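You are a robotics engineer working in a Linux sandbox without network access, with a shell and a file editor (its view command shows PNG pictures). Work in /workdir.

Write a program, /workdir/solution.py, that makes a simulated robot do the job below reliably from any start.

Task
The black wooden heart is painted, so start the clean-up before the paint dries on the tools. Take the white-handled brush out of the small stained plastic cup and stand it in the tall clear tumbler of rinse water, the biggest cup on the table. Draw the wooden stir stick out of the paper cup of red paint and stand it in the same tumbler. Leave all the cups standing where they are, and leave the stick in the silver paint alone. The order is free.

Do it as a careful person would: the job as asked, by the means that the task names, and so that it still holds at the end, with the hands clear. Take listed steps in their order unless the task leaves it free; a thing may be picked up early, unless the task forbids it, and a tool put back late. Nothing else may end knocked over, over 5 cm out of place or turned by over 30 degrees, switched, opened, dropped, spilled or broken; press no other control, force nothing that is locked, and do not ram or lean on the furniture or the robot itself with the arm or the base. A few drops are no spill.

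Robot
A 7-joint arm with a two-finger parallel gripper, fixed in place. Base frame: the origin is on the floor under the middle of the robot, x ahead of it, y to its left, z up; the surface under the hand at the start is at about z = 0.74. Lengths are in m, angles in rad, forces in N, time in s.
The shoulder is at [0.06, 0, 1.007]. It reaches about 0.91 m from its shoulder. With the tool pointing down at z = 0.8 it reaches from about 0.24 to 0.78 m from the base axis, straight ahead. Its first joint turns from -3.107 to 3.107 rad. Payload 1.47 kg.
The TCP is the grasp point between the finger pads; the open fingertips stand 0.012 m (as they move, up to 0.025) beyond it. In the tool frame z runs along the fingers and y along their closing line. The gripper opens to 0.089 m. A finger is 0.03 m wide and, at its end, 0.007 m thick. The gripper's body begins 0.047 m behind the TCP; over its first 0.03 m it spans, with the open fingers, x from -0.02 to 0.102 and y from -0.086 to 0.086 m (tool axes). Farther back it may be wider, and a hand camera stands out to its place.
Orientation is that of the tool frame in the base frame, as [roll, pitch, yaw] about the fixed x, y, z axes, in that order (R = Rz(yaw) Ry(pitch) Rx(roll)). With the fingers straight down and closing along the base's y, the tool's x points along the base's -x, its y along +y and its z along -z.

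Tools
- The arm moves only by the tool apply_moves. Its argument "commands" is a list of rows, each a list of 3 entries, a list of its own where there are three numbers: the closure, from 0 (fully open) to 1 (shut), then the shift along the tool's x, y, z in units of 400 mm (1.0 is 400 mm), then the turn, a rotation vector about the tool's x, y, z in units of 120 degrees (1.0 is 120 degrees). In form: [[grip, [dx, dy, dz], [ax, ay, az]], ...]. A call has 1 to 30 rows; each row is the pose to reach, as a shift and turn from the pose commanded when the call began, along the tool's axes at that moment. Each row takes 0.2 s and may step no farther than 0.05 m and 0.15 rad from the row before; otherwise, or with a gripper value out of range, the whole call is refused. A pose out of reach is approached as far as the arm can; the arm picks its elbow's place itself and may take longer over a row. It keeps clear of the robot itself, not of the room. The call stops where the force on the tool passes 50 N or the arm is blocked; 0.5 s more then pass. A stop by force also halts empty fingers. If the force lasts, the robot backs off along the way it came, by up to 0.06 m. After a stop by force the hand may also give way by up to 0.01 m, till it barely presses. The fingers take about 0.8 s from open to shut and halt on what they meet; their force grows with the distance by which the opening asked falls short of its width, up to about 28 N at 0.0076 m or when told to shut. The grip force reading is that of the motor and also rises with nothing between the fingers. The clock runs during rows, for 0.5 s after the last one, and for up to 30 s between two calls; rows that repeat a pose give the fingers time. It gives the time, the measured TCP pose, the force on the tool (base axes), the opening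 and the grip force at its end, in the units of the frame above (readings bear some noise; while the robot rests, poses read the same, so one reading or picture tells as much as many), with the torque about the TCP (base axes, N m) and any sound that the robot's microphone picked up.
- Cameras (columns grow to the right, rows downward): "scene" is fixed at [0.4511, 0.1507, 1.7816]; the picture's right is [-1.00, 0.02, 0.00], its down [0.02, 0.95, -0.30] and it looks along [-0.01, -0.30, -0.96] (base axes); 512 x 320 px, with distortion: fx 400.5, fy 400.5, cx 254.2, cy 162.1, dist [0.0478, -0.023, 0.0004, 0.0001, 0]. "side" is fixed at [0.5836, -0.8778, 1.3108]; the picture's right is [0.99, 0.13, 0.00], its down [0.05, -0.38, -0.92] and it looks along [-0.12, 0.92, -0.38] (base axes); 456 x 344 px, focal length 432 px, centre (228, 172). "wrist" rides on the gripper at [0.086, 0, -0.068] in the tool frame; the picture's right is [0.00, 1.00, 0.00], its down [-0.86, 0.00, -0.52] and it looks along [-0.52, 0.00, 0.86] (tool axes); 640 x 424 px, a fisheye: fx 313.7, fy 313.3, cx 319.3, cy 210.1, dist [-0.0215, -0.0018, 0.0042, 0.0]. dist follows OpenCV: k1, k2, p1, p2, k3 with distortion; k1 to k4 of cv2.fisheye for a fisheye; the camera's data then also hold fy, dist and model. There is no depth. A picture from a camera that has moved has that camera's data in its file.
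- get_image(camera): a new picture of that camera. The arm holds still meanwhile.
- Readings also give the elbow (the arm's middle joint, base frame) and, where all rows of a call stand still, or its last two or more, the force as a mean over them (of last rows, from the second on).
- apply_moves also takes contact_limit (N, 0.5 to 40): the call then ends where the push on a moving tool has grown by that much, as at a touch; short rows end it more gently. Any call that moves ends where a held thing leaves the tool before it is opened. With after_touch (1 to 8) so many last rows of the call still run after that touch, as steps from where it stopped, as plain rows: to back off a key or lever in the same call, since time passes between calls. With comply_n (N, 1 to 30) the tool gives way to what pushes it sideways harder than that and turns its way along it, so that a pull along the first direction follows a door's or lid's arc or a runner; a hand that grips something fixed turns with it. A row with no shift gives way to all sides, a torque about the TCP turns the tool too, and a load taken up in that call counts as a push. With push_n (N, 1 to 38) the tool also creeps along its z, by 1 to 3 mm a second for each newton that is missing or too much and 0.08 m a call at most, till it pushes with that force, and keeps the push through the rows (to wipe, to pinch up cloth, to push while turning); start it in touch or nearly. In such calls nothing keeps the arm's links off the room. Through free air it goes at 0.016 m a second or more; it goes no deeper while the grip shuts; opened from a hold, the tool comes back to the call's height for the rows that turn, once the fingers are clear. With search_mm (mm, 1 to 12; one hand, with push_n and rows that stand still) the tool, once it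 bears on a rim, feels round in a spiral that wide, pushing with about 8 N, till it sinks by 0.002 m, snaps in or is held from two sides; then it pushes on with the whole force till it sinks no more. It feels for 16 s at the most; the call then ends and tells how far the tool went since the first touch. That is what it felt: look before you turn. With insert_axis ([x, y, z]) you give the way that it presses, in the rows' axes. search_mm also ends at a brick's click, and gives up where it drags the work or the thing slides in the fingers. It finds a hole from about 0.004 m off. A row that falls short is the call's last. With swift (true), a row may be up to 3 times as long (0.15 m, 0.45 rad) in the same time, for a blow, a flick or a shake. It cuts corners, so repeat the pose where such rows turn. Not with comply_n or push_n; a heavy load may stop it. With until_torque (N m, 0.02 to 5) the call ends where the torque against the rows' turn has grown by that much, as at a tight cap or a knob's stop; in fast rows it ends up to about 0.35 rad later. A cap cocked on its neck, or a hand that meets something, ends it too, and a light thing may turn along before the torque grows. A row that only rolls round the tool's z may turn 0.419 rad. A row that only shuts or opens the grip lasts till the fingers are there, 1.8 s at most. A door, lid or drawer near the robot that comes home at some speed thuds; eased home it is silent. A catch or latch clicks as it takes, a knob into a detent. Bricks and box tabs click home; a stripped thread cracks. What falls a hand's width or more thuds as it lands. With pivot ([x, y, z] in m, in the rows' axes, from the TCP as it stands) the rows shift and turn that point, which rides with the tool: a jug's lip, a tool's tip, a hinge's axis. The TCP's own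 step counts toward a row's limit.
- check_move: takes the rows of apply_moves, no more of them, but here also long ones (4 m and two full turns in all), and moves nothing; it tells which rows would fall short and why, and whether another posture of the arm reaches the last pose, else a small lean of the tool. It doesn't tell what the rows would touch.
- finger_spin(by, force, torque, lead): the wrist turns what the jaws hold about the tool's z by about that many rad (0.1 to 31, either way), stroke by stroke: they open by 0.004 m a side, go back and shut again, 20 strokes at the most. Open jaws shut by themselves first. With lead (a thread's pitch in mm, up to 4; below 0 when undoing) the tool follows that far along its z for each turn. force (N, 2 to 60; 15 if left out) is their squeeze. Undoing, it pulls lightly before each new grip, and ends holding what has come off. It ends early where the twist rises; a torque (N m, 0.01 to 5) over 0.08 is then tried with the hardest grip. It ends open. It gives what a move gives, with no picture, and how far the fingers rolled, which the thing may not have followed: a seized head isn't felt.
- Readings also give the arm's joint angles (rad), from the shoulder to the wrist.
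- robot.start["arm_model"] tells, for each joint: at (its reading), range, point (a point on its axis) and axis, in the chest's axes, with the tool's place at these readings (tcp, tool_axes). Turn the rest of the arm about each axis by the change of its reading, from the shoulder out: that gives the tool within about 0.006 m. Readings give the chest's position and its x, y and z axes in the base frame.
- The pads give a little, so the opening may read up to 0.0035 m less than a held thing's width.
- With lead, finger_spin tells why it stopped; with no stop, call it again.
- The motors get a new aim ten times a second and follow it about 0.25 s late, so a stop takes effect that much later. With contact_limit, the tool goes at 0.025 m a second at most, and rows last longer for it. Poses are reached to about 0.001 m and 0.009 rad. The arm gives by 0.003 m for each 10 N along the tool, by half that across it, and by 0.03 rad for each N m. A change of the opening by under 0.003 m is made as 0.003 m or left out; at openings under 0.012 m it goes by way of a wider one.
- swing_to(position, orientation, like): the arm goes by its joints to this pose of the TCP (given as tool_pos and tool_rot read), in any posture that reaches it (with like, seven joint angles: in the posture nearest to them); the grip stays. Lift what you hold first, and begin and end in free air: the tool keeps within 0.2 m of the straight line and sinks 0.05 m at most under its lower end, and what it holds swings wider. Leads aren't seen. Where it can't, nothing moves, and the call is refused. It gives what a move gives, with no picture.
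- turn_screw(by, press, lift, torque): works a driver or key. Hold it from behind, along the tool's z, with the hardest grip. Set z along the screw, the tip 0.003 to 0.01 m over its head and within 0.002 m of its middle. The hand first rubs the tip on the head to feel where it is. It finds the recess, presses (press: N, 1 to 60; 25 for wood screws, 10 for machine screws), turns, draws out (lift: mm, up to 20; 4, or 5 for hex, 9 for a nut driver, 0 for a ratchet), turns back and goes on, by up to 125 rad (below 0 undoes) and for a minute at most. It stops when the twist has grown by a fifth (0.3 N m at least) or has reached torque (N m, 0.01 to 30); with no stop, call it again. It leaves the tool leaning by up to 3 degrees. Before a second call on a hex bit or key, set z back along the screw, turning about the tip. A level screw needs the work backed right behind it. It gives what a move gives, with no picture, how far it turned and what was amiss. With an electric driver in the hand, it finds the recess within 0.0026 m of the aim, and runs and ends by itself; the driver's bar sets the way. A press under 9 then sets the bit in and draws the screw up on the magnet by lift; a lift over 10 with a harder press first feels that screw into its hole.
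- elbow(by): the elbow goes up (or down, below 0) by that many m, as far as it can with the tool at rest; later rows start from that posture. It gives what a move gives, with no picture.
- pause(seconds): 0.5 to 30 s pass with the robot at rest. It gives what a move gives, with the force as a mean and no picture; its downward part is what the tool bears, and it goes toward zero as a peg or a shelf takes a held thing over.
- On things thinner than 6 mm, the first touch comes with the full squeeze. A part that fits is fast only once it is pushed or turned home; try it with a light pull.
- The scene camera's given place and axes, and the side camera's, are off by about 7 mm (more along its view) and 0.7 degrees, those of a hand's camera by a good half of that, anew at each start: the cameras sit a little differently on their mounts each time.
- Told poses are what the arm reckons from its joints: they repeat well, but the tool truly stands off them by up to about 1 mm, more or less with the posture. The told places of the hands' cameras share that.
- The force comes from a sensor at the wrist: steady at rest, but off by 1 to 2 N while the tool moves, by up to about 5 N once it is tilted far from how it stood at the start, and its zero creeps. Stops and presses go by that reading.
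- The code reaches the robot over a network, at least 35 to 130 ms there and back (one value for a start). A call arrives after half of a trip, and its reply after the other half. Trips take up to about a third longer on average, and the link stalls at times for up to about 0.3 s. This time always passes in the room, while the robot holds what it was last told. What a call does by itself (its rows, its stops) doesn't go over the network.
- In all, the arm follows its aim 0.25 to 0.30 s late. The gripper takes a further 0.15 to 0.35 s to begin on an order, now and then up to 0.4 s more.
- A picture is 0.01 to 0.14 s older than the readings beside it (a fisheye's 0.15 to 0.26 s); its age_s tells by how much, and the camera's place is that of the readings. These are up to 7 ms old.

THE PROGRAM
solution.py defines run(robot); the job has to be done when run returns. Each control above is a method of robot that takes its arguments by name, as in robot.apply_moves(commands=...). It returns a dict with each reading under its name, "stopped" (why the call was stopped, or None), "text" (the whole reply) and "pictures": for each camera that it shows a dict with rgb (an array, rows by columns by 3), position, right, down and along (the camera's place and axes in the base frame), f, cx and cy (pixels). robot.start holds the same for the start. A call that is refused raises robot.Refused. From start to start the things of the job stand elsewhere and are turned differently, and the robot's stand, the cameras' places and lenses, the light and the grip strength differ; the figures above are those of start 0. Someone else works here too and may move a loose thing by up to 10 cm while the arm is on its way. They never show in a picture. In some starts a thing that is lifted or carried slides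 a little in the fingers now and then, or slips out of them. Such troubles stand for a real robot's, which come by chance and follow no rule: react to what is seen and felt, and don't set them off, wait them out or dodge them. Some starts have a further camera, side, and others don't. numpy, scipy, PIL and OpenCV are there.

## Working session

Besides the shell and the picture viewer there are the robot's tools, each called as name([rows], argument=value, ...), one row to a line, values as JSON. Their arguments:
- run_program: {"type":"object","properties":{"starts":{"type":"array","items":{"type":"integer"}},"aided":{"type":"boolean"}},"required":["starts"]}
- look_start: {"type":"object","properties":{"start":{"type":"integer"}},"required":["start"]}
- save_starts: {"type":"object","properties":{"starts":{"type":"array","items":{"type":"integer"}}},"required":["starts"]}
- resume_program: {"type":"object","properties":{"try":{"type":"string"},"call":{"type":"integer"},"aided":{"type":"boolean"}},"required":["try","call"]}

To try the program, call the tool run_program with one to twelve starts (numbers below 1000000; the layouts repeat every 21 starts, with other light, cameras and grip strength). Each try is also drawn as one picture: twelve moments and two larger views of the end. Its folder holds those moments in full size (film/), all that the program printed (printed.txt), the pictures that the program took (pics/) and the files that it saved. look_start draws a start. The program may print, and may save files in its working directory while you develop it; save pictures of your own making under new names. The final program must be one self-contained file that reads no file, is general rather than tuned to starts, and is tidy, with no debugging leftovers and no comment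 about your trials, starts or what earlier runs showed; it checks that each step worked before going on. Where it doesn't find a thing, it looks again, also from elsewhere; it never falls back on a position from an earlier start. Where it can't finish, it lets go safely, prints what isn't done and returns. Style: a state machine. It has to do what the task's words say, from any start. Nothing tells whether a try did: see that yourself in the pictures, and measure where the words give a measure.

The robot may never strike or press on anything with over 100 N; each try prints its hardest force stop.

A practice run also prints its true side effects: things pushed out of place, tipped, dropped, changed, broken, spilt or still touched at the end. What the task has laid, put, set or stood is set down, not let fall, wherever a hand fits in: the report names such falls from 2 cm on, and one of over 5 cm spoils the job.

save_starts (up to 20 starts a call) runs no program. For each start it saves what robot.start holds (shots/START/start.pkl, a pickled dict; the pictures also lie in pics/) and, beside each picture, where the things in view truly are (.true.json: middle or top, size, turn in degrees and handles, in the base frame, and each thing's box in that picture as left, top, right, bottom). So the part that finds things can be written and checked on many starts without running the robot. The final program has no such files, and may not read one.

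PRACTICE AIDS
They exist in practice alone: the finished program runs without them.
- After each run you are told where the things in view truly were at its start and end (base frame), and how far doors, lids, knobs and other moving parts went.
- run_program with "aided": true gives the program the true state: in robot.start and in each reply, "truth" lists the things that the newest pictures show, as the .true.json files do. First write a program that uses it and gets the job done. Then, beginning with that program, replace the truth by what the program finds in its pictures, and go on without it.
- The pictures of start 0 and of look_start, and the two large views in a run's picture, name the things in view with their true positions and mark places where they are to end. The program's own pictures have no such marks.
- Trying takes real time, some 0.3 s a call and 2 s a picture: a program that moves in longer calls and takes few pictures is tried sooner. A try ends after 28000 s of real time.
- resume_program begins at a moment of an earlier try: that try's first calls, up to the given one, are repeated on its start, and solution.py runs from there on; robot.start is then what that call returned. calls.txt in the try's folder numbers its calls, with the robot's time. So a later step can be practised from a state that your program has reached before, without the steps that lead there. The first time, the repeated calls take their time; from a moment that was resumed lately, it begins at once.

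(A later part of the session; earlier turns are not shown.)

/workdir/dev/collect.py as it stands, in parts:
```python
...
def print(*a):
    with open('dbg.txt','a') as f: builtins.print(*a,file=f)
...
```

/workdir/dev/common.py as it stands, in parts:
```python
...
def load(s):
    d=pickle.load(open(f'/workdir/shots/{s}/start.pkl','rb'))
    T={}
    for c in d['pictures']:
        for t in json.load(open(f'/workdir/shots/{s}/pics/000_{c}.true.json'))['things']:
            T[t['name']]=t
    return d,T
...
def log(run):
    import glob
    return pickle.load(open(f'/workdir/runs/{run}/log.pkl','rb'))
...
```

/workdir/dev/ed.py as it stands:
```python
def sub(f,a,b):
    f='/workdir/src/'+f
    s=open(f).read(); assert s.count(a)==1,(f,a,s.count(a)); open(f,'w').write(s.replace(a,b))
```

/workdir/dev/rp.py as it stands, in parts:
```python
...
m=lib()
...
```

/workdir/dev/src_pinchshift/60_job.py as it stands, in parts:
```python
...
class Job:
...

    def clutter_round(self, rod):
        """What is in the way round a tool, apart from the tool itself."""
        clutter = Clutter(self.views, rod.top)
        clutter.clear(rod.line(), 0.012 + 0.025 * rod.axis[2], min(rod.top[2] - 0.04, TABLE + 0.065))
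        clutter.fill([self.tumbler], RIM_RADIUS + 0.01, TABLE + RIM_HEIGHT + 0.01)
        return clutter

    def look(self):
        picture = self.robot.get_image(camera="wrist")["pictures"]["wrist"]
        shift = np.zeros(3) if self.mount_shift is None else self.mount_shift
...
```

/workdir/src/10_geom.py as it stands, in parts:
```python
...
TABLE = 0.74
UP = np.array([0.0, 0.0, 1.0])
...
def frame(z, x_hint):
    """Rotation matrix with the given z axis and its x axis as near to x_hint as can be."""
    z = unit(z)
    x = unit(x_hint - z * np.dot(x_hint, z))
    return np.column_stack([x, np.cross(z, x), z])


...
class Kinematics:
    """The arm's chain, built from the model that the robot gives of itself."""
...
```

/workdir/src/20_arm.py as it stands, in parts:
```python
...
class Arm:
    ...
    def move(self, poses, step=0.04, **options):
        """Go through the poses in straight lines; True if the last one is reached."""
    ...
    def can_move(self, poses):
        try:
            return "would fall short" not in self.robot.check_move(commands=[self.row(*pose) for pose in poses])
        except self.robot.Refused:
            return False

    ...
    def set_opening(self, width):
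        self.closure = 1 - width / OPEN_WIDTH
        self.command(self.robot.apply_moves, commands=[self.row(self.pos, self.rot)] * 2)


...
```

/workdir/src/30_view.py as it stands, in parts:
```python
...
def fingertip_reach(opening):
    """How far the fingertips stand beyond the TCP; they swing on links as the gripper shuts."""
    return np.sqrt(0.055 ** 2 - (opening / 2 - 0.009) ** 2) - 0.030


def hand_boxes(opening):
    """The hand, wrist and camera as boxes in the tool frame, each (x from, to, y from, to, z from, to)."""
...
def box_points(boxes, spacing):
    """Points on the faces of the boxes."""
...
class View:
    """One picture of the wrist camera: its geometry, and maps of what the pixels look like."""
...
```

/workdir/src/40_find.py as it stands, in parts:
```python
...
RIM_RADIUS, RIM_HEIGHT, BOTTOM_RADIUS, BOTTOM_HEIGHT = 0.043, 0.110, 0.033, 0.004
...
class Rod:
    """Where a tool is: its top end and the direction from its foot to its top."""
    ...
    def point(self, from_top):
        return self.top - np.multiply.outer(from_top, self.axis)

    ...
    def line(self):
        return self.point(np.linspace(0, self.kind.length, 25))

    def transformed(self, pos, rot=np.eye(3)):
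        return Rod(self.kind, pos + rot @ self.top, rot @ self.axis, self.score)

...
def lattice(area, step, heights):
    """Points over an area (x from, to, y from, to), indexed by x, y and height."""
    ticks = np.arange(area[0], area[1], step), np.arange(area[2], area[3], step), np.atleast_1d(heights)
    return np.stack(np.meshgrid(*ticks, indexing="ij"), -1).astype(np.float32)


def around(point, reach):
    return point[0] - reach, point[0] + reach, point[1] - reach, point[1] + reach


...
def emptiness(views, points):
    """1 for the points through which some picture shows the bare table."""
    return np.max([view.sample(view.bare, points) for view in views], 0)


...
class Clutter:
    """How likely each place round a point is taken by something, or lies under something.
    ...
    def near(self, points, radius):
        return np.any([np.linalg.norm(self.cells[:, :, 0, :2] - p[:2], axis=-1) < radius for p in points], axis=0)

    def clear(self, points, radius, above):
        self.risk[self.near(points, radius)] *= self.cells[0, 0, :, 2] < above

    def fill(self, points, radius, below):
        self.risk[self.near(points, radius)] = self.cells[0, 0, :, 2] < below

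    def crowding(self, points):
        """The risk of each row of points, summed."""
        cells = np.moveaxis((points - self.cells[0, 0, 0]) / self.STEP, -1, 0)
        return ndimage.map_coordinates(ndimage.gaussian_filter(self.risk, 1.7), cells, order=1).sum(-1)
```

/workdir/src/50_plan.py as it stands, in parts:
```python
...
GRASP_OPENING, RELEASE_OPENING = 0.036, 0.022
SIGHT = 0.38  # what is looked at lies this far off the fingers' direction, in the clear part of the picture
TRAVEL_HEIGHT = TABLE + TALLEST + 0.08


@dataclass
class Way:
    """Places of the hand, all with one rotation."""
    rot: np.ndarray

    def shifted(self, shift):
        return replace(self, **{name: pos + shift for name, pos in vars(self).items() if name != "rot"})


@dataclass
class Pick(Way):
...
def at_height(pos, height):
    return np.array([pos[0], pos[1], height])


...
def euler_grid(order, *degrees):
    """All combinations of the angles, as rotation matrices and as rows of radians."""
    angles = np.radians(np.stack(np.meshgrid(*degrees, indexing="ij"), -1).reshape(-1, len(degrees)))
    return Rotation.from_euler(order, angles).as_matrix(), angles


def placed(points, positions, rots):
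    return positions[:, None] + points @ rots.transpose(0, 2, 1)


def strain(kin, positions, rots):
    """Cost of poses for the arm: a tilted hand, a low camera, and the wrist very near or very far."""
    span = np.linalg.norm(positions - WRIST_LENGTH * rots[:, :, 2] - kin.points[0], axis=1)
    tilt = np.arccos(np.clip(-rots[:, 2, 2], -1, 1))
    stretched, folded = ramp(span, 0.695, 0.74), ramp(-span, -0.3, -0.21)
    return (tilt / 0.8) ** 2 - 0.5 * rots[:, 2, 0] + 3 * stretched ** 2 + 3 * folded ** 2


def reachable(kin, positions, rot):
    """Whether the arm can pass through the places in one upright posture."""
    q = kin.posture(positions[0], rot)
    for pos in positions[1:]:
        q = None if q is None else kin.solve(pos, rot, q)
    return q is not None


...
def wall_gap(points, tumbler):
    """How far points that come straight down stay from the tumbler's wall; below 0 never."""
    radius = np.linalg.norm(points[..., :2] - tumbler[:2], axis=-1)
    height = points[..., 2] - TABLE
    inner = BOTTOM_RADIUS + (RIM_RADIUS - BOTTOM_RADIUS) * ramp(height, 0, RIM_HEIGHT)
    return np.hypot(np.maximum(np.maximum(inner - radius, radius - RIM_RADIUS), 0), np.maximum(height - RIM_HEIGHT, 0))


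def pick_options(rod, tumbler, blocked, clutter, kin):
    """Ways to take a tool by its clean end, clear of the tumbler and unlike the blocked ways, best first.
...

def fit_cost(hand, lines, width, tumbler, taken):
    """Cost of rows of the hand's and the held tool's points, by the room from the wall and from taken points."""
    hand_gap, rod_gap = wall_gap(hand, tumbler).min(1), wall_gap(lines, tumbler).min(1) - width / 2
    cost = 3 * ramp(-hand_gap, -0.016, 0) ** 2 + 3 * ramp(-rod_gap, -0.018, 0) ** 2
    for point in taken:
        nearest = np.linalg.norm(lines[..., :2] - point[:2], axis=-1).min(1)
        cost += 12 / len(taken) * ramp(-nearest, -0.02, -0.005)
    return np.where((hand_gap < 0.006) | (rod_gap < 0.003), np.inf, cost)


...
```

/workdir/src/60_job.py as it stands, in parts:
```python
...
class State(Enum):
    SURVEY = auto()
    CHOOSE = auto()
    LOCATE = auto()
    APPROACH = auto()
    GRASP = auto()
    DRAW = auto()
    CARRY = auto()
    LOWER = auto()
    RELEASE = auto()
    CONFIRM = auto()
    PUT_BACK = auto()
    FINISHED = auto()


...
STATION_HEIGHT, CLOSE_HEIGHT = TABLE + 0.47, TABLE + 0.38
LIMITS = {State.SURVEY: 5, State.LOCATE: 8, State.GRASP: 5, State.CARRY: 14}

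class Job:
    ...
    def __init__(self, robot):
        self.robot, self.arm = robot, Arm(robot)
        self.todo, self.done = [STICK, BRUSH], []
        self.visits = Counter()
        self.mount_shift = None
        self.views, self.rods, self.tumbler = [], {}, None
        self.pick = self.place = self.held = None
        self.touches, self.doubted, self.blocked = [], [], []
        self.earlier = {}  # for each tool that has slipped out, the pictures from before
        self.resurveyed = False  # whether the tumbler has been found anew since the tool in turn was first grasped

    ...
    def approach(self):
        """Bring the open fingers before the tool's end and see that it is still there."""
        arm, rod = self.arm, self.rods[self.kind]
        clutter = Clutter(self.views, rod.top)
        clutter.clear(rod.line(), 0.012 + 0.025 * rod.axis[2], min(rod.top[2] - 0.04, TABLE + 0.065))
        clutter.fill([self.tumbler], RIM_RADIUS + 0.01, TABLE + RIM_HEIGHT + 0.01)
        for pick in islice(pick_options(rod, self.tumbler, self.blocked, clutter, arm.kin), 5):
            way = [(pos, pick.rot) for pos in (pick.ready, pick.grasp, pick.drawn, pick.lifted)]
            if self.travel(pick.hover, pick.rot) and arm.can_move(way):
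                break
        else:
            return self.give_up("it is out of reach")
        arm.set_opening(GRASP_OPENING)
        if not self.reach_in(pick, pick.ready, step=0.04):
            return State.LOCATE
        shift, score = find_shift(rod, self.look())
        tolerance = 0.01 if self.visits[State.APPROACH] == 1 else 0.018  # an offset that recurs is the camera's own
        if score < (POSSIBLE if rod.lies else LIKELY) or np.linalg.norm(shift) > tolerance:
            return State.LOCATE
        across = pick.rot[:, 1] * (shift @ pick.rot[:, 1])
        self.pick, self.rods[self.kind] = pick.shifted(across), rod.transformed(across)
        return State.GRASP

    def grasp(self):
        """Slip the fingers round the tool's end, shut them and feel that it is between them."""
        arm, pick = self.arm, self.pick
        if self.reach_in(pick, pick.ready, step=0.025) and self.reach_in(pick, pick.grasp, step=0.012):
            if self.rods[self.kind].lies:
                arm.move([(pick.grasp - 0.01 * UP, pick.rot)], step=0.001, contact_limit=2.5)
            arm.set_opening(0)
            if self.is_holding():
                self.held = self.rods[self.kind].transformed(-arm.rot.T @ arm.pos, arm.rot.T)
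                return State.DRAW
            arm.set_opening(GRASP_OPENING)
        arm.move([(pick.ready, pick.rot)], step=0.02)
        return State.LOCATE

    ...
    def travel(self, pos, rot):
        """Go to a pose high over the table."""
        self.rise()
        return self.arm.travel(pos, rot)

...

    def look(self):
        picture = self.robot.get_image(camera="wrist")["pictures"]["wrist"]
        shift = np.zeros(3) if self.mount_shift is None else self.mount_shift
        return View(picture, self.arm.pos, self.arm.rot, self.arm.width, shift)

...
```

```bash
cd /workdir/dev && cp src_v4/*.py ../src/ && python3 - <<'E'
from ed import sub
sub('50_plan.py','''@dataclass
class Place(Way):''','''@dataclass
class Drag(Way):
    """The way to draw a lying tool over the table under a corner of the shut fingertips."""
    hover: np.ndarray
    touch: np.ndarray
    end: np.ndarray


@dataclass
class Place(Way):''')
sub('50_plan.py','''def fit_cost(''','''def roomy_shifts(rod, tumbler, views, clutter, kin):
    """Level shifts that bring a lying tool over bare table to where a low, firm pick has room, best first."""
    shifts = lattice(around((0, 0), 0.15), 0.025, 0).reshape(-1, 3)
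    rots = np.tile(frame(rod.axis, UP) @ euler_grid("YZ", 180 + FIRM_SLANT, 180)[0], (len(shifts), 1, 1))
    grasps = at_height(rod.point(0.024), TABLE + 0.03) + shifts
    hand = placed(box_points(hand_boxes(GRASP_OPENING), 0.012), grasps, rots)
    swept = np.stack([rod.line() + part * shifts[:, None] for part in np.linspace(0.2, 1, 9)], 1)
    bare, distance = emptiness(views, swept).mean(2), np.linalg.norm(shifts, axis=1)
    cost = 0.1 * clutter.crowding(hand) + strain(kin, grasps, rots) + 10 * distance + 10 * (1 - bare.mean(1))
    usable = (wall_gap(hand, tumbler).min(1) > 0.02) & (wall_gap(swept, tumbler).min((1, 2)) > 0) & (bare[:, -1] > 0.9)
    return shifts[sorted(np.flatnonzero(usable), key=cost.__getitem__)]


def drag_options(rod, shifts, tumbler, clutter, kin):
    """Ways to draw a flat, lying tool by one of the shifts, with the hand leaning away from what is near."""
    rots, _ = euler_grid("ZY", np.arange(0, 360, 20), (145, 160, 200, 215))
    corners = rots @ (0, 0, fingertip_reach(0)) - 0.015 * rots[:, :, 0] * np.sign(rots[:, 2:, 0])
    touches = np.vstack([at_height(rod.point(along), TABLE) - corners for along in (0.01, 0.03, 0.052)])
    rots = np.tile(rots, (3, 1, 1))
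    hand = placed(box_points(hand_boxes(0), 0.012), touches, rots)
    for shift in shifts[:8]:
        points = np.hstack([hand + part * shift for part in np.linspace(0, 1, 5)])
        cost = strain(kin, touches, rots) + 0.04 * clutter.crowding(points)
        usable = (wall_gap(points, tumbler).min(1) > 0.004) & (hand[..., 2].min(1) > TABLE - 0.002)
        for k in sorted(np.flatnonzero(usable), key=cost.__getitem__)[:10]:
            drag = Drag(rots[k], at_height(touches[k], TRAVEL_HEIGHT), touches[k], touches[k] + shift)
            if reachable(kin, [drag.hover, drag.touch, drag.end], drag.rot):
                yield drag


def fit_cost(''')
sub('50_plan.py','''TRAVEL_HEIGHT =''','''FIRM_SLANT = 45  # degrees; a flat tool pinched off the table much more steeply tends to roll out of the fingers
TRAVEL_HEIGHT =''')
sub('60_job.py','''    APPROACH = auto()
''','''    APPROACH = auto()
    DRAG = auto()
''')
sub('60_job.py','State.LOCATE: 8,','State.LOCATE: 12,')
sub('60_job.py','''        clutter = Clutter(self.views, rod.top)
        clutter.clear(rod.line(), 0.012 + 0.025 * rod.axis[2], min(rod.top[2] - 0.04, TABLE + 0.065))
        clutter.fill([self.tumbler], RIM_RADIUS + 0.01, TABLE + RIM_HEIGHT + 0.01)
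        for pick in islice(pick_options(rod, self.tumbler, self.blocked, clutter, arm.kin), 5):
''','''        picks = list(islice(pick_options(rod, self.tumbler, self.blocked, self.clutter_round(rod), arm.kin), 5))
        firm = picks and -picks[0].rot[:, 2] @ rod.axis > np.cos(np.radians(FIRM_SLANT + 12))
        if rod.lies and rod.kind.flat and not firm and self.visits[State.DRAG] < 2:
            return State.DRAG
        for pick in picks:
''')
sub('60_job.py','''    def grasp(self):''','''    def drag(self):
        """Draw a fallen, flat tool under the shut fingertips to where there is room to take it."""
        arm, rod = self.arm, self.rods[self.kind]
        clutter = self.clutter_round(rod)
        shifts = roomy_shifts(rod, self.tumbler, self.earlier.get(self.kind, []) + self.views, clutter, arm.kin)
        for drag in islice(drag_options(rod, shifts, self.tumbler, clutter, arm.kin), 5):
            if np.linalg.norm(drag.end - drag.touch) < 0.02:
                break
            if self.travel(drag.hover, drag.rot) and arm.can_move([(drag.touch, drag.rot), (drag.end, drag.rot)]):
                arm.set_opening(0)
                if arm.move([(drag.touch + 0.012 * UP, drag.rot)], step=0.005, contact_limit=3):
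                    arm.move([(drag.touch - 0.01 * UP, drag.rot)], step=0.002, contact_limit=2.5)
                    start = arm.pos - 0.003 * UP
                    arm.move([(start, drag.rot), (start + drag.end - drag.touch, drag.rot)], step=0.008)
                    self.rods[self.kind] = rod.transformed((arm.pos - start) * (1, 1, 0))
                return State.LOCATE
        return State.APPROACH

    def grasp(self):''')
sub('60_job.py','''        self.held = None
        return State.CONFIRM
''','''        self.held, self.visits[State.DRAG] = None, 0
        return State.CONFIRM
''')
sub('60_job.py','''    def look(self):
''','''    def clutter_round(self, rod):
        """What is in the way round a tool, apart from the tool itself."""
        clutter = Clutter(self.views, rod.top)
        clutter.clear(rod.line(), 0.012 + 0.025 * rod.axis[2], min(rod.top[2] - 0.04, TABLE + 0.065))
        clutter.fill([self.tumbler], RIM_RADIUS + 0.01, TABLE + RIM_HEIGHT + 0.01)
        return clutter

    def look(self):
''')
E
cd .. && python3 dev/build.py shim slip4 && cd dev && cat > u2.py <<'E'
import sys,pickle,glob,time
from rp import *
import numpy as np
from itertools import islice
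for run in sys.argv[1:]:
    L=pickle.load(open('/workdir/runs/%s/log.pkl'%run,'rb'))
    st=pickle.load(open(sorted(glob.glob('/workdir/shots/*/start.pkl'))[0],'rb')); kin=m.Kinematics(st)
    idx=[i for i,p in enumerate(L) if p['tag']=='locate' and p['rod'][0][2]<0.765]
    i=idx[1]; j=max(k for k in range(1,i) if L[k]['tag']=='survey' and L[k-1]['tag']!='survey')
    allv=[m.View(p,*p['tool'],p['grip'],L[i]['shift']) for p in L[:i+1]]; views=allv[j:]
    rod=m.Rod(m.STICK,*L[i]['rod']); tumbler=L[i]['tumbler']
    def clut(rod):
        cl=m.Clutter(views,rod.top); cl.clear(rod.line(),0.012,rod.top[2]-0.04); cl.fill([tumbler],m.RIM_RADIUS+0.01,m.TABLE+0.12); return cl
    cl=clut(rod)
    sl=lambda r,c:[np.degrees(np.arccos(-p.rot[:,2]@r.axis)).round() for p in islice(m.pick_options(r,tumbler,[],c,kin),1)]
    t=time.time(); sh=m.roomy_shifts(rod,tumbler,allv,cl,kin)
    print(run,rod.top.round(3),rod.axis.round(2),tumbler.round(3),'slant',sl(rod,cl),len(sh),'shifts',sh[:2,:2].round(2).tolist())
    for d in islice(m.drag_options(rod,sh,tumbler,cl,kin),1):
        r2=rod.transformed(d.end-d.touch)
        print('    ',(d.end-d.touch).round(2),'z',d.rot[:,2].round(2),'%.1fs'%(time.time()-t),'then slant',sl(r2,cl))
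E
python3 u2.py 030_start154 030_start158 029_start153 029_start152 030_start160 030_start152 029_start155 029_start151 029_start156 030_start157
```

```text
030_start154 [ 0.378 -0.245  0.74 ] [-0.46 -0.89 -0.03] [ 0.372 -0.068  0.74 ] slant [np.float64(70.0)] 105 shifts [[0.07999999821186066, 0.05000000074505806], [0.10000000149011612, 0.07999999821186066]]
     [0.08 0.05 0.  ] z [ 0.17  0.3  -0.94] 0.8s then slant [np.float64(50.0)]
030_start158 [ 0.331 -0.193  0.736] [-0.72 -0.7  -0.01] [ 0.284 -0.042  0.74 ] slant [np.float64(70.0)] 105 shifts [[0.11999999731779099, 0.07999999821186066], [0.11999999731779099, 0.05000000074505806]]
     [0.12 0.08 0.  ] z [ 0.06  0.34 -0.94] 0.6s then slant [np.float64(50.0)]
029_start153 [ 0.375 -0.21   0.734] [-0.58 -0.81 -0.03] [ 0.366 -0.08   0.74 ] slant [np.float64(70.0)] 79 shifts [[0.11999999731779099, 0.07999999821186066], [0.10000000149011612, 0.05000000074505806]]
     [0.12 0.08 0.  ] z [ 0.06  0.34 -0.94] 0.7s then slant [np.float64(45.0)]
029_start152 [ 0.417 -0.282  0.732] [-0.59 -0.81 -0.  ] [ 0.385 -0.243  0.74 ] slant [] 38 shifts [[0.07999999821186066, -0.05000000074505806], [0.07999999821186066, -0.07999999821186066]]
030_start160 [ 0.273 -0.214  0.739] [-0.78 -0.62 -0.01] [ 0.288 -0.146  0.74 ] slant [] 43 shifts [[0.11999999731779099, -0.019999999552965164], [0.11999999731779099, -0.15000000596046448]]
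030_start152 [ 0.462 -0.315  0.733] [-0.29 -0.96 -0.04] [ 0.386 -0.24   0.74 ] slant [np.float64(40.0)] 63 shifts [[-0.0, -0.019999999552965164], [0.019999999552965164, -0.019999999552965164]]
     [-0.   -0.03  0.  ] z [ 0.1   0.56 -0.82] 0.8s then slant [np.float64(40.0)]
029_start155 [ 0.386 -0.185  0.735] [-0.7  -0.71  0.  ] [ 0.399 -0.088  0.74 ] slant [] 66 shifts [[0.11999999731779099, -0.0], [0.11999999731779099, -0.019999999552965164]]
     [ 0.13 -0.    0.  ] z [ 0.06  0.34 -0.94] 0.7s then slant [np.float64(55.0)]
029_start151 [ 0.297 -0.206  0.733] [-0.62 -0.78 -0.03] [ 0.232 -0.061  0.74 ] slant [np.float64(70.0)] 92 shifts [[0.11999999731779099, 0.07999999821186066], [0.11999999731779099, 0.10000000149011612]]
     [0.12 0.08 0.  ] z [ 0.06  0.34 -0.94] 0.8s then slant [np.float64(55.0)]
029_start156 [ 0.363 -0.212  0.737] [-0.24 -0.97 -0.02] [ 0.266 -0.062  0.74 ] slant [np.float64(65.0)] 111 shifts [[0.07999999821186066, 0.019999999552965164], [0.07999999821186066, -0.0]]
     [0.08 0.03 0.  ] z [ 0.06  0.34 -0.94] 0.7s then slant [np.float64(35.0)]
030_start157 [ 0.461 -0.251  0.735] [-0.46 -0.89 -0.02] [ 0.482 -0.072  0.74 ] slant [np.float64(55.0)] 99 shifts [[0.019999999552965164, -0.0], [0.05000000074505806, 0.019999999552965164]]
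     [ 0.03 -0.    0.  ] z [ 0.32  0.12 -0.94] 0.8s then slant [np.float64(45.0)]
```

```bash
cd /workdir; ls; wc -l src/*.py; cat src/60_job.py
```

```text
dev
pics
runs
shots
solution.py
src
start0
v
   99 src/10_geom.py
   80 src/20_arm.py
  145 src/30_view.py
  301 src/40_find.py
  204 src/50_plan.py
  342 src/60_job.py
 1171 total
# ----- The job -----

class State(Enum):
    SURVEY = auto()
    CHOOSE = auto()
    LOCATE = auto()
    APPROACH = auto()
    DRAG = auto()
    GRASP = auto()
    DRAW = auto()
    CARRY = auto()
    LOWER = auto()
    RELEASE = auto()
    CONFIRM = auto()
    PUT_BACK = auto()
    FINISHED = auto()


# Camera stations over the table: bearing from the robot (degrees), distance of the camera and of its aim.
STATIONS = [[(0, 0.42, 0.42), (10, 0.73, 0.77), (-15, 0.74, 0.77), (-40, 0.54, 0.57)],
            [(-35, 0.74, 0.80), (-65, 0.62, 0.66), (-45, 0.40, 0.36)],
            [(35, 0.40, 0.36), (60, 0.60, 0.63), (32, 0.72, 0.78)]]
STATION_HEIGHT, CLOSE_HEIGHT = TABLE + 0.47, TABLE + 0.38
LIMITS = {State.SURVEY: 5, State.LOCATE: 12, State.GRASP: 5, State.CARRY: 14}


class Job:
    """The state machine: each state is a method that returns the next state."""

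    def __init__(self, robot):
        self.robot, self.arm = robot, Arm(robot)
        self.todo, self.done = [STICK, BRUSH], []
        self.visits = Counter()
        self.mount_shift = None
        self.views, self.rods, self.tumbler = [], {}, None
        self.pick = self.place = self.held = None
        self.touches, self.doubted, self.blocked = [], [], []
        self.earlier = {}  # for each tool that has slipped out, the pictures from before
        self.resurveyed = False  # whether the tumbler has been found anew since the tool in turn was first grasped

    kind = property(lambda self: self.todo[0])

    def run(self):
        state = State.SURVEY
        while state is not State.FINISHED:
            self.visits[state] += 1
            if self.visits[state] > LIMITS.get(state, 40):
                state = self.give_up("too many attempts")
            else:
                state = getattr(self, state.name.lower())()
        self.rise()
        for kind in (STICK, BRUSH):
            print(f"The {kind.name} stands in the tumbler." if kind in self.done
                  else f"NOT DONE: the {kind.name} is not seen standing in the tumbler.")

    # States

    def survey(self):
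        """Look over the table, from more and more places, till the tumbler and the tool in turn are found."""
        self.views = []
        for stations, least in zip(STATIONS, (SURE, LIKELY, POSSIBLE)):
            for bearing, distance, aim in stations:
                outward = heading(np.radians(bearing))
                self.look_from(distance * outward + STATION_HEIGHT * UP, aim * outward + TABLE * UP)
            if not self.views:
                continue
            self.calibrate()
            if not self.held:
                for kind in self.todo:
                    self.rods[kind] = find_rod(kind, self.views, WORKSPACE, least, doubted=self.doubted,
                                               earlier=self.earlier.get(kind))
            if self.rods[self.kind] and self.find_tumbler():
                self.resurveyed = self.visits[State.GRASP] > 0
                return State.CARRY if self.held else State.LOCATE
        return self.give_up("the tumbler is not found" if self.rods.get(self.kind) else "it is not found")

    def choose(self):
        """Turn to the next tool."""
        self.visits.clear()
        self.resurveyed = False
        if not self.todo:
            return State.FINISHED
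        return State.LOCATE if self.tumbler is not None and self.rods.get(self.kind) else State.SURVEY

    def locate(self):
        """Measure the tool from close by, from both sides of the plane that it leans in."""
        guess = self.rods[self.kind]
        if guess.stands_in(self.tumbler):
            return State.CONFIRM
        views, area = self.inspect(guess.middle, guess.axis, (110, -110)), around(guess.middle, 0.16)
        rod = find_rod(self.kind, views, area, LIKELY, guess, earlier=self.earlier.get(self.kind)) if views else None
        if rod is None:
            self.doubted.append(guess)
            return State.SURVEY
        self.rods[self.kind] = rod
        return State.LOCATE if np.linalg.norm(rod.top - guess.top) > 0.02 else State.APPROACH

    def approach(self):
        """Bring the open fingers before the tool's end and see that it is still there."""
        arm, rod = self.arm, self.rods[self.kind]
        picks = list(islice(pick_options(rod, self.tumbler, self.blocked, self.clutter_round(rod), arm.kin), 5))
        firm = picks and -picks[0].rot[:, 2] @ rod.axis > np.cos(np.radians(FIRM_SLANT + 12))
        if rod.lies and rod.kind.flat and not firm and self.visits[State.DRAG] < 2:
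            return State.DRAG
        for pick in picks:
            way = [(pos, pick.rot) for pos in (pick.ready, pick.grasp, pick.drawn, pick.lifted)]
            if self.travel(pick.hover, pick.rot) and arm.can_move(way):
                break
        else:
            return self.give_up("it is out of reach")
        arm.set_opening(GRASP_OPENING)
        if not self.reach_in(pick, pick.ready, step=0.04):
            return State.LOCATE
        shift, score = find_shift(rod, self.look())
        tolerance = 0.01 if self.visits[State.APPROACH] == 1 else 0.018  # an offset that recurs is the camera's own
        if score < (POSSIBLE if rod.lies else LIKELY) or np.linalg.norm(shift) > tolerance:
            return State.LOCATE
        across = pick.rot[:, 1] * (shift @ pick.rot[:, 1])
        self.pick, self.rods[self.kind] = pick.shifted(across), rod.transformed(across)
        return State.GRASP

    def drag(self):
        """Draw a fallen, flat tool under the shut fingertips to where there is room to take it."""
        arm, rod = self.arm, self.rods[self.kind]
        clutter = self.clutter_round(rod)
        shifts = roomy_shifts(rod, self.tumbler, self.earlier.get(self.kind, []) + self.views, clutter, arm.kin)
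        for drag in islice(drag_options(rod, shifts, self.tumbler, clutter, arm.kin), 5):
            if np.linalg.norm(drag.end - drag.touch) < 0.02:
                break
            if self.travel(drag.hover, drag.rot) and arm.can_move([(drag.touch, drag.rot), (drag.end, drag.rot)]):
                arm.set_opening(0)
                if arm.move([(drag.touch + 0.012 * UP, drag.rot)], step=0.005, contact_limit=3):
                    arm.move([(drag.touch - 0.01 * UP, drag.rot)], step=0.002, contact_limit=2.5)
                    start = arm.pos - 0.003 * UP
                    arm.move([(start, drag.rot), (start + drag.end - drag.touch, drag.rot)], step=0.008)
                    self.rods[self.kind] = rod.transformed((arm.pos - start) * (1, 1, 0))
                return State.LOCATE
        return State.APPROACH

    def grasp(self):
        """Slip the fingers round the tool's end, shut them and feel that it is between them."""
        arm, pick = self.arm, self.pick
        if self.reach_in(pick, pick.ready, step=0.025) and self.reach_in(pick, pick.grasp, step=0.012):
            if self.rods[self.kind].lies:
                arm.move([(pick.grasp - 0.01 * UP, pick.rot)], step=0.001, contact_limit=2.5)
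            arm.set_opening(0)
            if self.is_holding():
                self.held = self.rods[self.kind].transformed(-arm.rot.T @ arm.pos, arm.rot.T)
                return State.DRAW
            arm.set_opening(GRASP_OPENING)
        arm.move([(pick.ready, pick.rot)], step=0.02)
        return State.LOCATE

    def draw(self):
        """Draw the tool out, clear of its cup's rim, and lift it over everything on the table."""
        arm, pick = self.arm, self.pick
        if arm.move([(pick.drawn, pick.rot)], step=0.012):
            arm.move([(pick.lifted, pick.rot)], step=0.03)
        self.touches = []
        return State.CARRY if self.is_holding() else self.lost()

    def carry(self):
        """Bring the tool over the tumbler and see that the tumbler is still there."""
        arm = self.arm
        self.rise()
        clutter = Clutter(self.views, self.tumbler)
        clutter.clear([self.tumbler], RIM_RADIUS + 0.03, TABLE)
        taken = [p for kind in self.done for p in self.rods[kind].line()[::2]] + self.touches
        for place in islice(place_options(self.held, self.tumbler, taken, clutter, arm.kin, arm.rot), 8):
            glance = glance_pose(place.hover, place.rot, self.tumbler + RIM_HEIGHT / 2 * UP)
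            way = [glance, (place.hover, place.rot), (place.down, place.rot)]
            arrived = arm.can_move(way) and arm.move(way[:1])
            if not arrived and self.is_holding():
                arrived = self.travel(*way[0]) and arm.can_move(way[1:])
            if not self.is_holding():
                return self.lost()
            if arrived:
                break
        else:
            return self.give_up("the tumbler is out of reach") if self.resurveyed else State.SURVEY
        self.place = place
        return self.check_tumbler() or State.LOWER

    def lower(self):
        """Lower the tool into the tumbler by touch, till it stands on the bottom."""
        arm, rot = self.arm, self.place.rot
        if not arm.move([(self.place.hover, rot), (self.place.entry, rot)], step=0.03):
            return State.CARRY if self.is_holding() else self.lost()
        detour = self.check_tumbler()
        if detour:
            return detour
        entry, down = self.place.entry, self.place.down
        if arm.move([(entry, rot), (down + 0.028 * UP, rot)], step=0.005, contact_limit=2.5):
            arm.move([(down, rot)], step=0.002, contact_limit=2.5)
        if not self.is_holding():
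            return self.lost()
        foot, short = self.held.transformed(arm.pos, arm.rot).foot, arm.pos[2] - down[2]
        again = any(abs(foot[2] - touch[2]) < 0.003 for touch in self.touches)
        self.touches.append(foot)
        if short > (0.05 if again else 0.024):
            return State.CARRY
        return self.check_tumbler() or State.RELEASE

    def release(self):
        """Open just wide enough to free the tool, and leave straight upward."""
        arm = self.arm
        arm.set_opening(RELEASE_OPENING)
        self.rods[self.kind], self.held = self.held.transformed(arm.pos, arm.rot), None
        arm.move([(arm.pos + 0.06 * UP, arm.rot)], step=0.012)
        return State.CONFIRM

    def confirm(self):
        """See from three sides that the tool stands in the tumbler."""
        views = self.inspect(self.tumbler + RIM_HEIGHT / 2 * UP, self.rods[self.kind].axis, (60, 180, -60))
        seen = views and self.accept_tumbler(*follow_tumbler(views, self.tumbler))
        rod = find_standing(self.kind, views, self.tumbler) if seen else None
        if rod is None:
            return State.SURVEY
        self.rods[self.kind] = rod
        self.done.append(self.todo.pop(0))
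        return State.CHOOSE

    def put_back(self):
        """Return the held tool to where it came from, or else set it down right here, and let go."""
        arm, pick = self.arm, self.pick
        if self.travel(pick.lifted, pick.rot) and arm.move([(pick.drawn, pick.rot)], step=0.02):
            arm.move([(pick.grasp, pick.rot)], step=0.003, contact_limit=2.5)
        else:
            arm.move([(at_height(arm.pos, TABLE), arm.rot)], step=0.003, contact_limit=2.5)
        arm.set_opening(GRASP_OPENING)
        arm.move([(arm.pos - 0.05 * arm.rot[:, 2], arm.rot)], step=0.02)
        self.held = None
        return State.CHOOSE

    # Transitions shared by several states

    def lost(self):
        """The tool has left the fingers: it has to be found anew, in the tumbler or elsewhere."""
        print(f"The {self.kind.name} slipped out of the fingers; looking for it.")
        self.earlier.setdefault(self.kind, list(self.views))
        self.held, self.visits[State.DRAG] = None, 0
        return State.CONFIRM

    def check_tumbler(self):
        """Look at the tumbler; None if it is still there, or is merely hidden after a new survey has found it."""
        foot, score = follow_tumbler([self.look()], self.tumbler)
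        shift = foot - self.tumbler
        slight = np.linalg.norm(shift) < 0.012
        if not self.accept_tumbler(foot, score, least=0.3 if slight else 0.52):
            return None if self.resurveyed else State.SURVEY
        self.place = self.place.shifted(shift)
        return None if slight else State.CARRY

    def give_up(self, reason):
        print(f"Leaving the {self.todo.pop(0).name}: {reason}.")
        return State.PUT_BACK if self.held else State.CHOOSE

    # Moving and looking

    def is_holding(self):
        return self.arm.width > 0.0007

    def rise(self):
        arm = self.arm
        height = carry_height(self.held.kind) if self.held else TRAVEL_HEIGHT
        if arm.pos[2] < height - 0.005:
            arm.move([(at_height(arm.pos, height), arm.rot)], step=0.03)

    def travel(self, pos, rot):
        """Go to a pose high over the table."""
        self.rise()
        return self.arm.travel(pos, rot)

    def reach_in(self, pick, pos, step):
        """Go to a place of a pick, by touch if the tool lies low between the cups; a blocked pick is noted."""
        options = dict(step=0.005, contact_limit=3) if self.rods[self.kind].lies else dict(step=step)
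        arrived = self.arm.move([(pos, pick.rot)], **options)
        if not arrived:
            self.blocked.append(pick)
        return arrived

    def clutter_round(self, rod):
        """What is in the way round a tool, apart from the tool itself."""
        clutter = Clutter(self.views, rod.top)
        clutter.clear(rod.line(), 0.012 + 0.025 * rod.axis[2], min(rod.top[2] - 0.04, TABLE + 0.065))
        clutter.fill([self.tumbler], RIM_RADIUS + 0.01, TABLE + RIM_HEIGHT + 0.01)
        return clutter

    def look(self):
        picture = self.robot.get_image(camera="wrist")["pictures"]["wrist"]
        shift = np.zeros(3) if self.mount_shift is None else self.mount_shift
        return View(picture, self.arm.pos, self.arm.rot, self.arm.width, shift)

    def look_from(self, eye, target):
        """Add a picture from the eye's place, or from as near to it as the arm gets."""
        self.rise()
        if not self.held and self.arm.width < OPEN_WIDTH - 0.005:
            self.arm.set_opening(OPEN_WIDTH)
        if any(self.arm.travel(*pose) for pose in look_options(eye, target, self.arm.kin)):
            self.views.append(self.look())

    def inspect(self, target, lean, bearings):
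        """Close pictures of a target from bearings (degrees) counted from a direction; none if fewer than two."""
        count = len(self.views)
        above = at_height(target, STATION_HEIGHT if self.held else CLOSE_HEIGHT)
        eyes = above + 0.1 * heading(np.arctan2(lean[1], lean[0]) + np.radians(bearings))
        for eye in sorted(eyes, key=lambda eye: np.linalg.norm(eye - self.arm.pos)):
            self.look_from(eye, target)
        return self.views[count:] if len(self.views) > count + 1 else []

    def calibrate(self):
        """Correct the camera's place by where the open fingertips show in the pictures."""
        if self.mount_shift is None and not self.held:
            self.mount_shift = find_mount_shift(self.views)
            if self.mount_shift is not None:
                self.views = [View(v.picture, v.pos, v.rot, v.opening, self.mount_shift) for v in self.views]

    def find_tumbler(self):
        """Find the tumbler in the pictures so far, with a closer look where they leave doubt."""
        found = find_tumblers(self.views, WORKSPACE)
        if self.tumbler is not None:
            found = sorted(found + [(self.tumbler, 0.3)], key=lambda place: -place[1])
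        for foot, score in found:
            views = self.inspect(foot + RIM_HEIGHT / 2 * UP, foot, (50, -50)) if 0.22 < score < 0.45 else []
            if views:
                foot, score = follow_tumbler(views, foot)
            if self.accept_tumbler(foot, score):
                return True
        return False

    def accept_tumbler(self, foot, score, least=0.42):
        """Note a place of the tumbler, and of what stands in it, if its score suffices."""
        if score < least:
            return False
        for kind in self.done:
            self.rods[kind] = self.rods[kind].transformed(foot - self.tumbler)
        self.tumbler = foot
        return True


def run(robot):
    Job(robot).run()
```

```bash
cd /workdir; cat src/50_plan.py; cat dev/build.py; cat dev/s.sh; ls dev
```

```text
# ----- Planning looks, picks and placings -----

GRASP_OPENING, RELEASE_OPENING = 0.036, 0.022
SIGHT = 0.38  # what is looked at lies this far off the fingers' direction, in the clear part of the picture
FIRM_SLANT = 45  # degrees; a flat tool pinched off the table much more steeply tends to roll out of the fingers
TRAVEL_HEIGHT = TABLE + TALLEST + 0.08


@dataclass
class Way:
    """Places of the hand, all with one rotation."""
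    rot: np.ndarray

    def shifted(self, shift):
        return replace(self, **{name: pos + shift for name, pos in vars(self).items() if name != "rot"})


@dataclass
class Pick(Way):
    """The way to take a tool, in the order in which its places are passed."""
    hover: np.ndarray
    ready: np.ndarray
    grasp: np.ndarray
    drawn: np.ndarray
    lifted: np.ndarray


@dataclass
class Drag(Way):
    """The way to draw a lying tool over the table under a corner of the shut fingertips."""
    hover: np.ndarray
    touch: np.ndarray
    end: np.ndarray


@dataclass
class Place(Way):
    """The way to stand a held tool in the tumbler."""
    hover: np.ndarray
    entry: np.ndarray
    down: np.ndarray


def at_height(pos, height):
    return np.array([pos[0], pos[1], height])


def carry_height(kind):
    return TABLE + TALLEST + 0.02 + kind.length - kind.grip


def euler_grid(order, *degrees):
    """All combinations of the angles, as rotation matrices and as rows of radians."""
    angles = np.radians(np.stack(np.meshgrid(*degrees, indexing="ij"), -1).reshape(-1, len(degrees)))
    return Rotation.from_euler(order, angles).as_matrix(), angles


def placed(points, positions, rots):
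    return positions[:, None] + points @ rots.transpose(0, 2, 1)


def strain(kin, positions, rots):
    """Cost of poses for the arm: a tilted hand, a low camera, and the wrist very near or very far."""
    span = np.linalg.norm(positions - WRIST_LENGTH * rots[:, :, 2] - kin.points[0], axis=1)
    tilt = np.arccos(np.clip(-rots[:, 2, 2], -1, 1))
    stretched, folded = ramp(span, 0.695, 0.74), ramp(-span, -0.3, -0.21)
    return (tilt / 0.8) ** 2 - 0.5 * rots[:, 2, 0] + 3 * stretched ** 2 + 3 * folded ** 2


def reachable(kin, positions, rot):
    """Whether the arm can pass through the places in one upright posture."""
    q = kin.posture(positions[0], rot)
    for pos in positions[1:]:
        q = None if q is None else kin.solve(pos, rot, q)
    return q is not None


def glance_pose(pos, rot, target):
    """The pose with the hand tipped at the wrist, as little as need be, for a clear view of the target."""
    wrist = pos - WRIST_LENGTH * rot[:, 2]
    for _ in range(4):
        x, y, z = rot.T @ (target - pos) - CAMERA_IN_TOOL
        pitch, roll = np.arctan2(-x, z) - SIGHT, np.arctan2(-y, z)
        rot = rot @ turn((roll - np.clip(roll, -0.3, 0.3), np.clip(pitch, -0.12, 0.12) - pitch, 0), 0.6)
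        pos = at_height(wrist + WRIST_LENGTH * rot[:, 2], pos[2])
    return pos, rot


def look_options(eye, target, kin):
    """Tool poses that put the camera at the eye, or as near as the arm allows, aimed at the target; best first."""
    outward, distance = unit(eye * (1, 1, 0)), np.hypot(*eye[:2])
    for radius in np.linspace(max(distance, 0.3), np.clip(distance, 0.42, 0.72), 6):
        place = radius * outward + eye[2] * UP
        rots, angles = euler_grid("ZY", np.arange(-120, 121, 30), np.degrees(SIGHT))
        rots = frame(target - place, outward) @ rots
        positions = place - rots @ CAMERA_IN_TOOL
        for k in np.argsort(strain(kin, positions, rots) + 0.3 * angles[:, 0] ** 2)[:4]:
            yield positions[k], rots[k]


def wall_gap(points, tumbler):
    """How far points that come straight down stay from the tumbler's wall; below 0 never."""
    radius = np.linalg.norm(points[..., :2] - tumbler[:2], axis=-1)
    height = points[..., 2] - TABLE
    inner = BOTTOM_RADIUS + (RIM_RADIUS - BOTTOM_RADIUS) * ramp(height, 0, RIM_HEIGHT)
    return np.hypot(np.maximum(np.maximum(inner - radius, radius - RIM_RADIUS), 0), np.maximum(height - RIM_HEIGHT, 0))


def pick_options(rod, tumbler, blocked, clutter, kin):
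    """Ways to take a tool by its clean end, clear of the tumbler and unlike the blocked ways, best first.

    The fingers close across the tool, slanted against it and spun round it. A flat tool is taken by its edges;
    off the table, only the fingertips' corners get hold of them. The camera should see the tool from the side on
    the way in, and not come to hang beside it.
    """
    spins, most_slant = ((0, 180), 70) if rod.kind.flat else (np.arange(0, 360, 15), 90)
    rots, angles = euler_grid("ZYZ", spins, 180 + np.arange(0, most_slant + 1, 5), (0, 180))
    rots, slant = frame(rod.axis, UP) @ rots, angles[:, 1] - np.pi
    grip, draw = rod.point(0.024 if rod.lies else rod.kind.grip), 0.075 * unit(UP + rod.axis * rod.axis[2])
    tips = box_points(hand_boxes(rod.kind.width)[:6:5], 1)
    grasps = grip + np.outer(np.maximum(TABLE + 0.003 - grip[2] - (rots[:, 2] @ tips.T).min(1), 0), UP)
    readies = grasps - 0.05 * rots[:, :, 2]
    hand = box_points(hand_boxes(GRASP_OPENING), 0.012)
    points = np.hstack([placed(hand, grasps, rots), placed(hand, readies, rots)])
    end_on = ramp(unit(readies + rots @ CAMERA_IN_TOOL - rod.top) @ rod.axis, 0.8, 0.9)
    camera_low = ramp(-rots[:, :, 0] @ rod.axis, 0.6, 0.9)
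    cost = strain(kin, grasps + draw, rots) + (slant / 0.55) ** 2 + 3 * end_on + 2 * camera_low
    cost += 0.1 * clutter.crowding(points)
    usable = (rots[:, 2, 2] < -0.4) & (points[..., 2].min(1) > TABLE) & (wall_gap(points, tumbler).min(1) > 0.007)
    for way in blocked:
        usable &= (angle_between(rots, way.rot) > 0.2) | (np.linalg.norm(grasps - way.grasp, axis=1) > 0.02)
    for k in sorted(np.flatnonzero(usable), key=cost.__getitem__)[:150]:
        rot, ready, grasp = rots[k], readies[k], grasps[k]
        lifted = at_height(grasp + draw, carry_height(rod.kind)) - 0.06 * unit(grasp * (1, 1, 0))
        pick = Pick(rot, at_height(ready, TRAVEL_HEIGHT), ready, grasp, grasp + draw, lifted)
        if reachable(kin, [pick.hover, ready, grasp, pick.drawn, lifted], rot):
            yield pick


def roomy_shifts(rod, tumbler, views, clutter, kin):
    """Level shifts that bring a lying tool over bare table to where a low, firm pick has room, best first."""
    shifts = lattice(around((0, 0), 0.15), 0.025, 0).reshape(-1, 3)
    rots = np.tile(frame(rod.axis, UP) @ euler_grid("YZ", 180 + FIRM_SLANT, 180)[0], (len(shifts), 1, 1))
    grasps = at_height(rod.point(0.024), TABLE + 0.03) + shifts
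    hand = placed(box_points(hand_boxes(GRASP_OPENING), 0.012), grasps, rots)
    swept = np.stack([rod.line() + part * shifts[:, None] for part in np.linspace(0.2, 1, 9)], 1)
    bare, distance = emptiness(views, swept).mean(2), np.linalg.norm(shifts, axis=1)
    cost = 0.1 * clutter.crowding(hand) + strain(kin, grasps, rots) + 10 * distance + 10 * (1 - bare.mean(1))
    usable = (wall_gap(hand, tumbler).min(1) > 0.02) & (wall_gap(swept, tumbler).min((1, 2)) > 0) & (bare[:, -1] > 0.9)
    return shifts[sorted(np.flatnonzero(usable), key=cost.__getitem__)]


def drag_options(rod, shifts, tumbler, clutter, kin):
    """Ways to draw a flat, lying tool by one of the shifts, with the hand leaning away from what is near."""
    rots, _ = euler_grid("ZY", np.arange(0, 360, 20), (145, 160, 200, 215))
    corners = rots @ (0, 0, fingertip_reach(0)) - 0.015 * rots[:, :, 0] * np.sign(rots[:, 2:, 0])
    touches = np.vstack([at_height(rod.point(along), TABLE) - corners for along in (0.01, 0.03, 0.052)])
    rots = np.tile(rots, (3, 1, 1))
    hand = placed(box_points(hand_boxes(0), 0.012), touches, rots)
    for shift in shifts[:8]:
        points = np.hstack([hand + part * shift for part in np.linspace(0, 1, 5)])
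        cost = strain(kin, touches, rots) + 0.04 * clutter.crowding(points)
        usable = (wall_gap(points, tumbler).min(1) > 0.004) & (hand[..., 2].min(1) > TABLE - 0.002)
        for k in sorted(np.flatnonzero(usable), key=cost.__getitem__)[:10]:
            drag = Drag(rots[k], at_height(touches[k], TRAVEL_HEIGHT), touches[k], touches[k] + shift)
            if reachable(kin, [drag.hover, drag.touch, drag.end], drag.rot):
                yield drag


def fit_cost(hand, lines, width, tumbler, taken):
    """Cost of rows of the hand's and the held tool's points, by the room from the wall and from taken points."""
    hand_gap, rod_gap = wall_gap(hand, tumbler).min(1), wall_gap(lines, tumbler).min(1) - width / 2
    cost = 3 * ramp(-hand_gap, -0.016, 0) ** 2 + 3 * ramp(-rod_gap, -0.018, 0) ** 2
    for point in taken:
        nearest = np.linalg.norm(lines[..., :2] - point[:2], axis=-1).min(1)
        cost += 12 / len(taken) * ramp(-nearest, -0.02, -0.005)
    return np.where((hand_gap < 0.006) | (rod_gap < 0.003), np.inf, cost)


def place_options(held, tumbler, taken, clutter, kin, rot_now):
    """Ways to stand a held tool (given in the tool frame) in the tumbler beside the taken points, best first.

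    The tool goes down to the bottom; only where the hand doesn't fit in does it stop a little short.
    """
    leans, angles = euler_grid("ZYZ", np.arange(0, 360, 30), (6, 14, 22, 30), np.arange(0, 360, 30))
    rots = leans @ frame(held.axis, np.array([0.0, 1.0, 0.0])).T
    bottoms = tumbler + BOTTOM_HEIGHT * UP - 0.045 * leans[:, :, 2] * (1, 1, 0) - rots @ held.foot
    hand = box_points(hand_boxes(RELEASE_OPENING), 0.012)
    points, lines = placed(hand, bottoms, rots), placed(held.line(), bottoms, rots)
    effort = np.maximum(strain(kin, bottoms, rots), strain(kin, bottoms + TALLEST * UP, rots))
    effort += (angles[:, 1] / 0.55) ** 2 + 0.15 * (3 - (rots * rot_now).sum((1, 2))) + 0.03 * clutter.crowding(points)
    lowest, front = points[..., 2].min(1), points[:, hand[:, 2] > -0.101]
    ring = heading(np.arange(12) * np.pi / 6)
    offsets = np.vstack([np.zeros(3), 0.008 * ring[::2], 0.016 * ring])
    for short in (0, 0.008, 0.016, 0.03):
        shifts = offsets + short * UP
        costs = effort + [fit_cost(front + shift, lines + shift, held.kind.width, tumbler, taken) for shift in shifts]
        usable = np.flatnonzero(np.isfinite(costs.min(0)) & (lowest + short > TABLE + 0.01))
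        for k in sorted(usable, key=costs.min(0).__getitem__)[:80]:
            rot, down = rots[k], bottoms[k] + shifts[costs[:, k].argmin()]
            hover = at_height(down, carry_height(held.kind))
            if reachable(kin, [hover, down], rot):
                entry = down + (RIM_HEIGHT + 0.015 - short) * UP
                yield Place(rot, hover, entry, down if short else down - 0.008 * UP)
import glob,sys
src='\n\n'.join(open(f).read() for f in sorted(glob.glob('/workdir/src/*.py')))
src=src.replace('"""\n\n\nfrom coll','"""\nfrom coll')
for extra in sys.argv[1:]: src+='\n\n'+open('/workdir/dev/%s.py'%extra).read()
open('/workdir/solution.py','w').write(src); compile(src,'s','exec')
#!/bin/bash
# summary of dbg logs
for d in "$@"; do echo "--- $d"; grep -v "^    #[0-9]* \(swing\|apply\).*\]  *$" /workdir/runs/$d/dbg.txt | grep -v "find_rods\|mount" | sed 's/np.float64//g; s/array//g; s/dtype=float32//; s/stopped in row/STOP/; s/the force on the tool changed by as much as was asked.*/touch/; s/  */ /g' | cut -c1-${W:-170}; done
a.py
b.py
base.py
bench.py
build.py
c.py
collect.py
common.py
d.py
dragtest.py
drop_collect.py
e.py
ed.py
f.py
fake.py
g.py
h.py
l.py
mkconf.py
peek.py
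pinch.py
probe.py
rp.py
s.sh
shim.py
shuttle.py
slides.py
slip.py
slip2.py
slip3.py
slip4.py
solution_v1.py
solution_v2.py
solution_v4.py
src_015
src_pinchshift
src_v1
src_v2
src_v3
src_v4
t.py
t10.py
t11.py
t12.py
t13.py
t14.py
t15.py
t16.py
t17.py
t18.py
t19.py
t2.py
t20.py
t21.py
t22.py
t23.py
t3.py
t4.py
t5.py
t6.py
t7.py
t8.py
t9.py
u1.py
u2.py
u3.py
```

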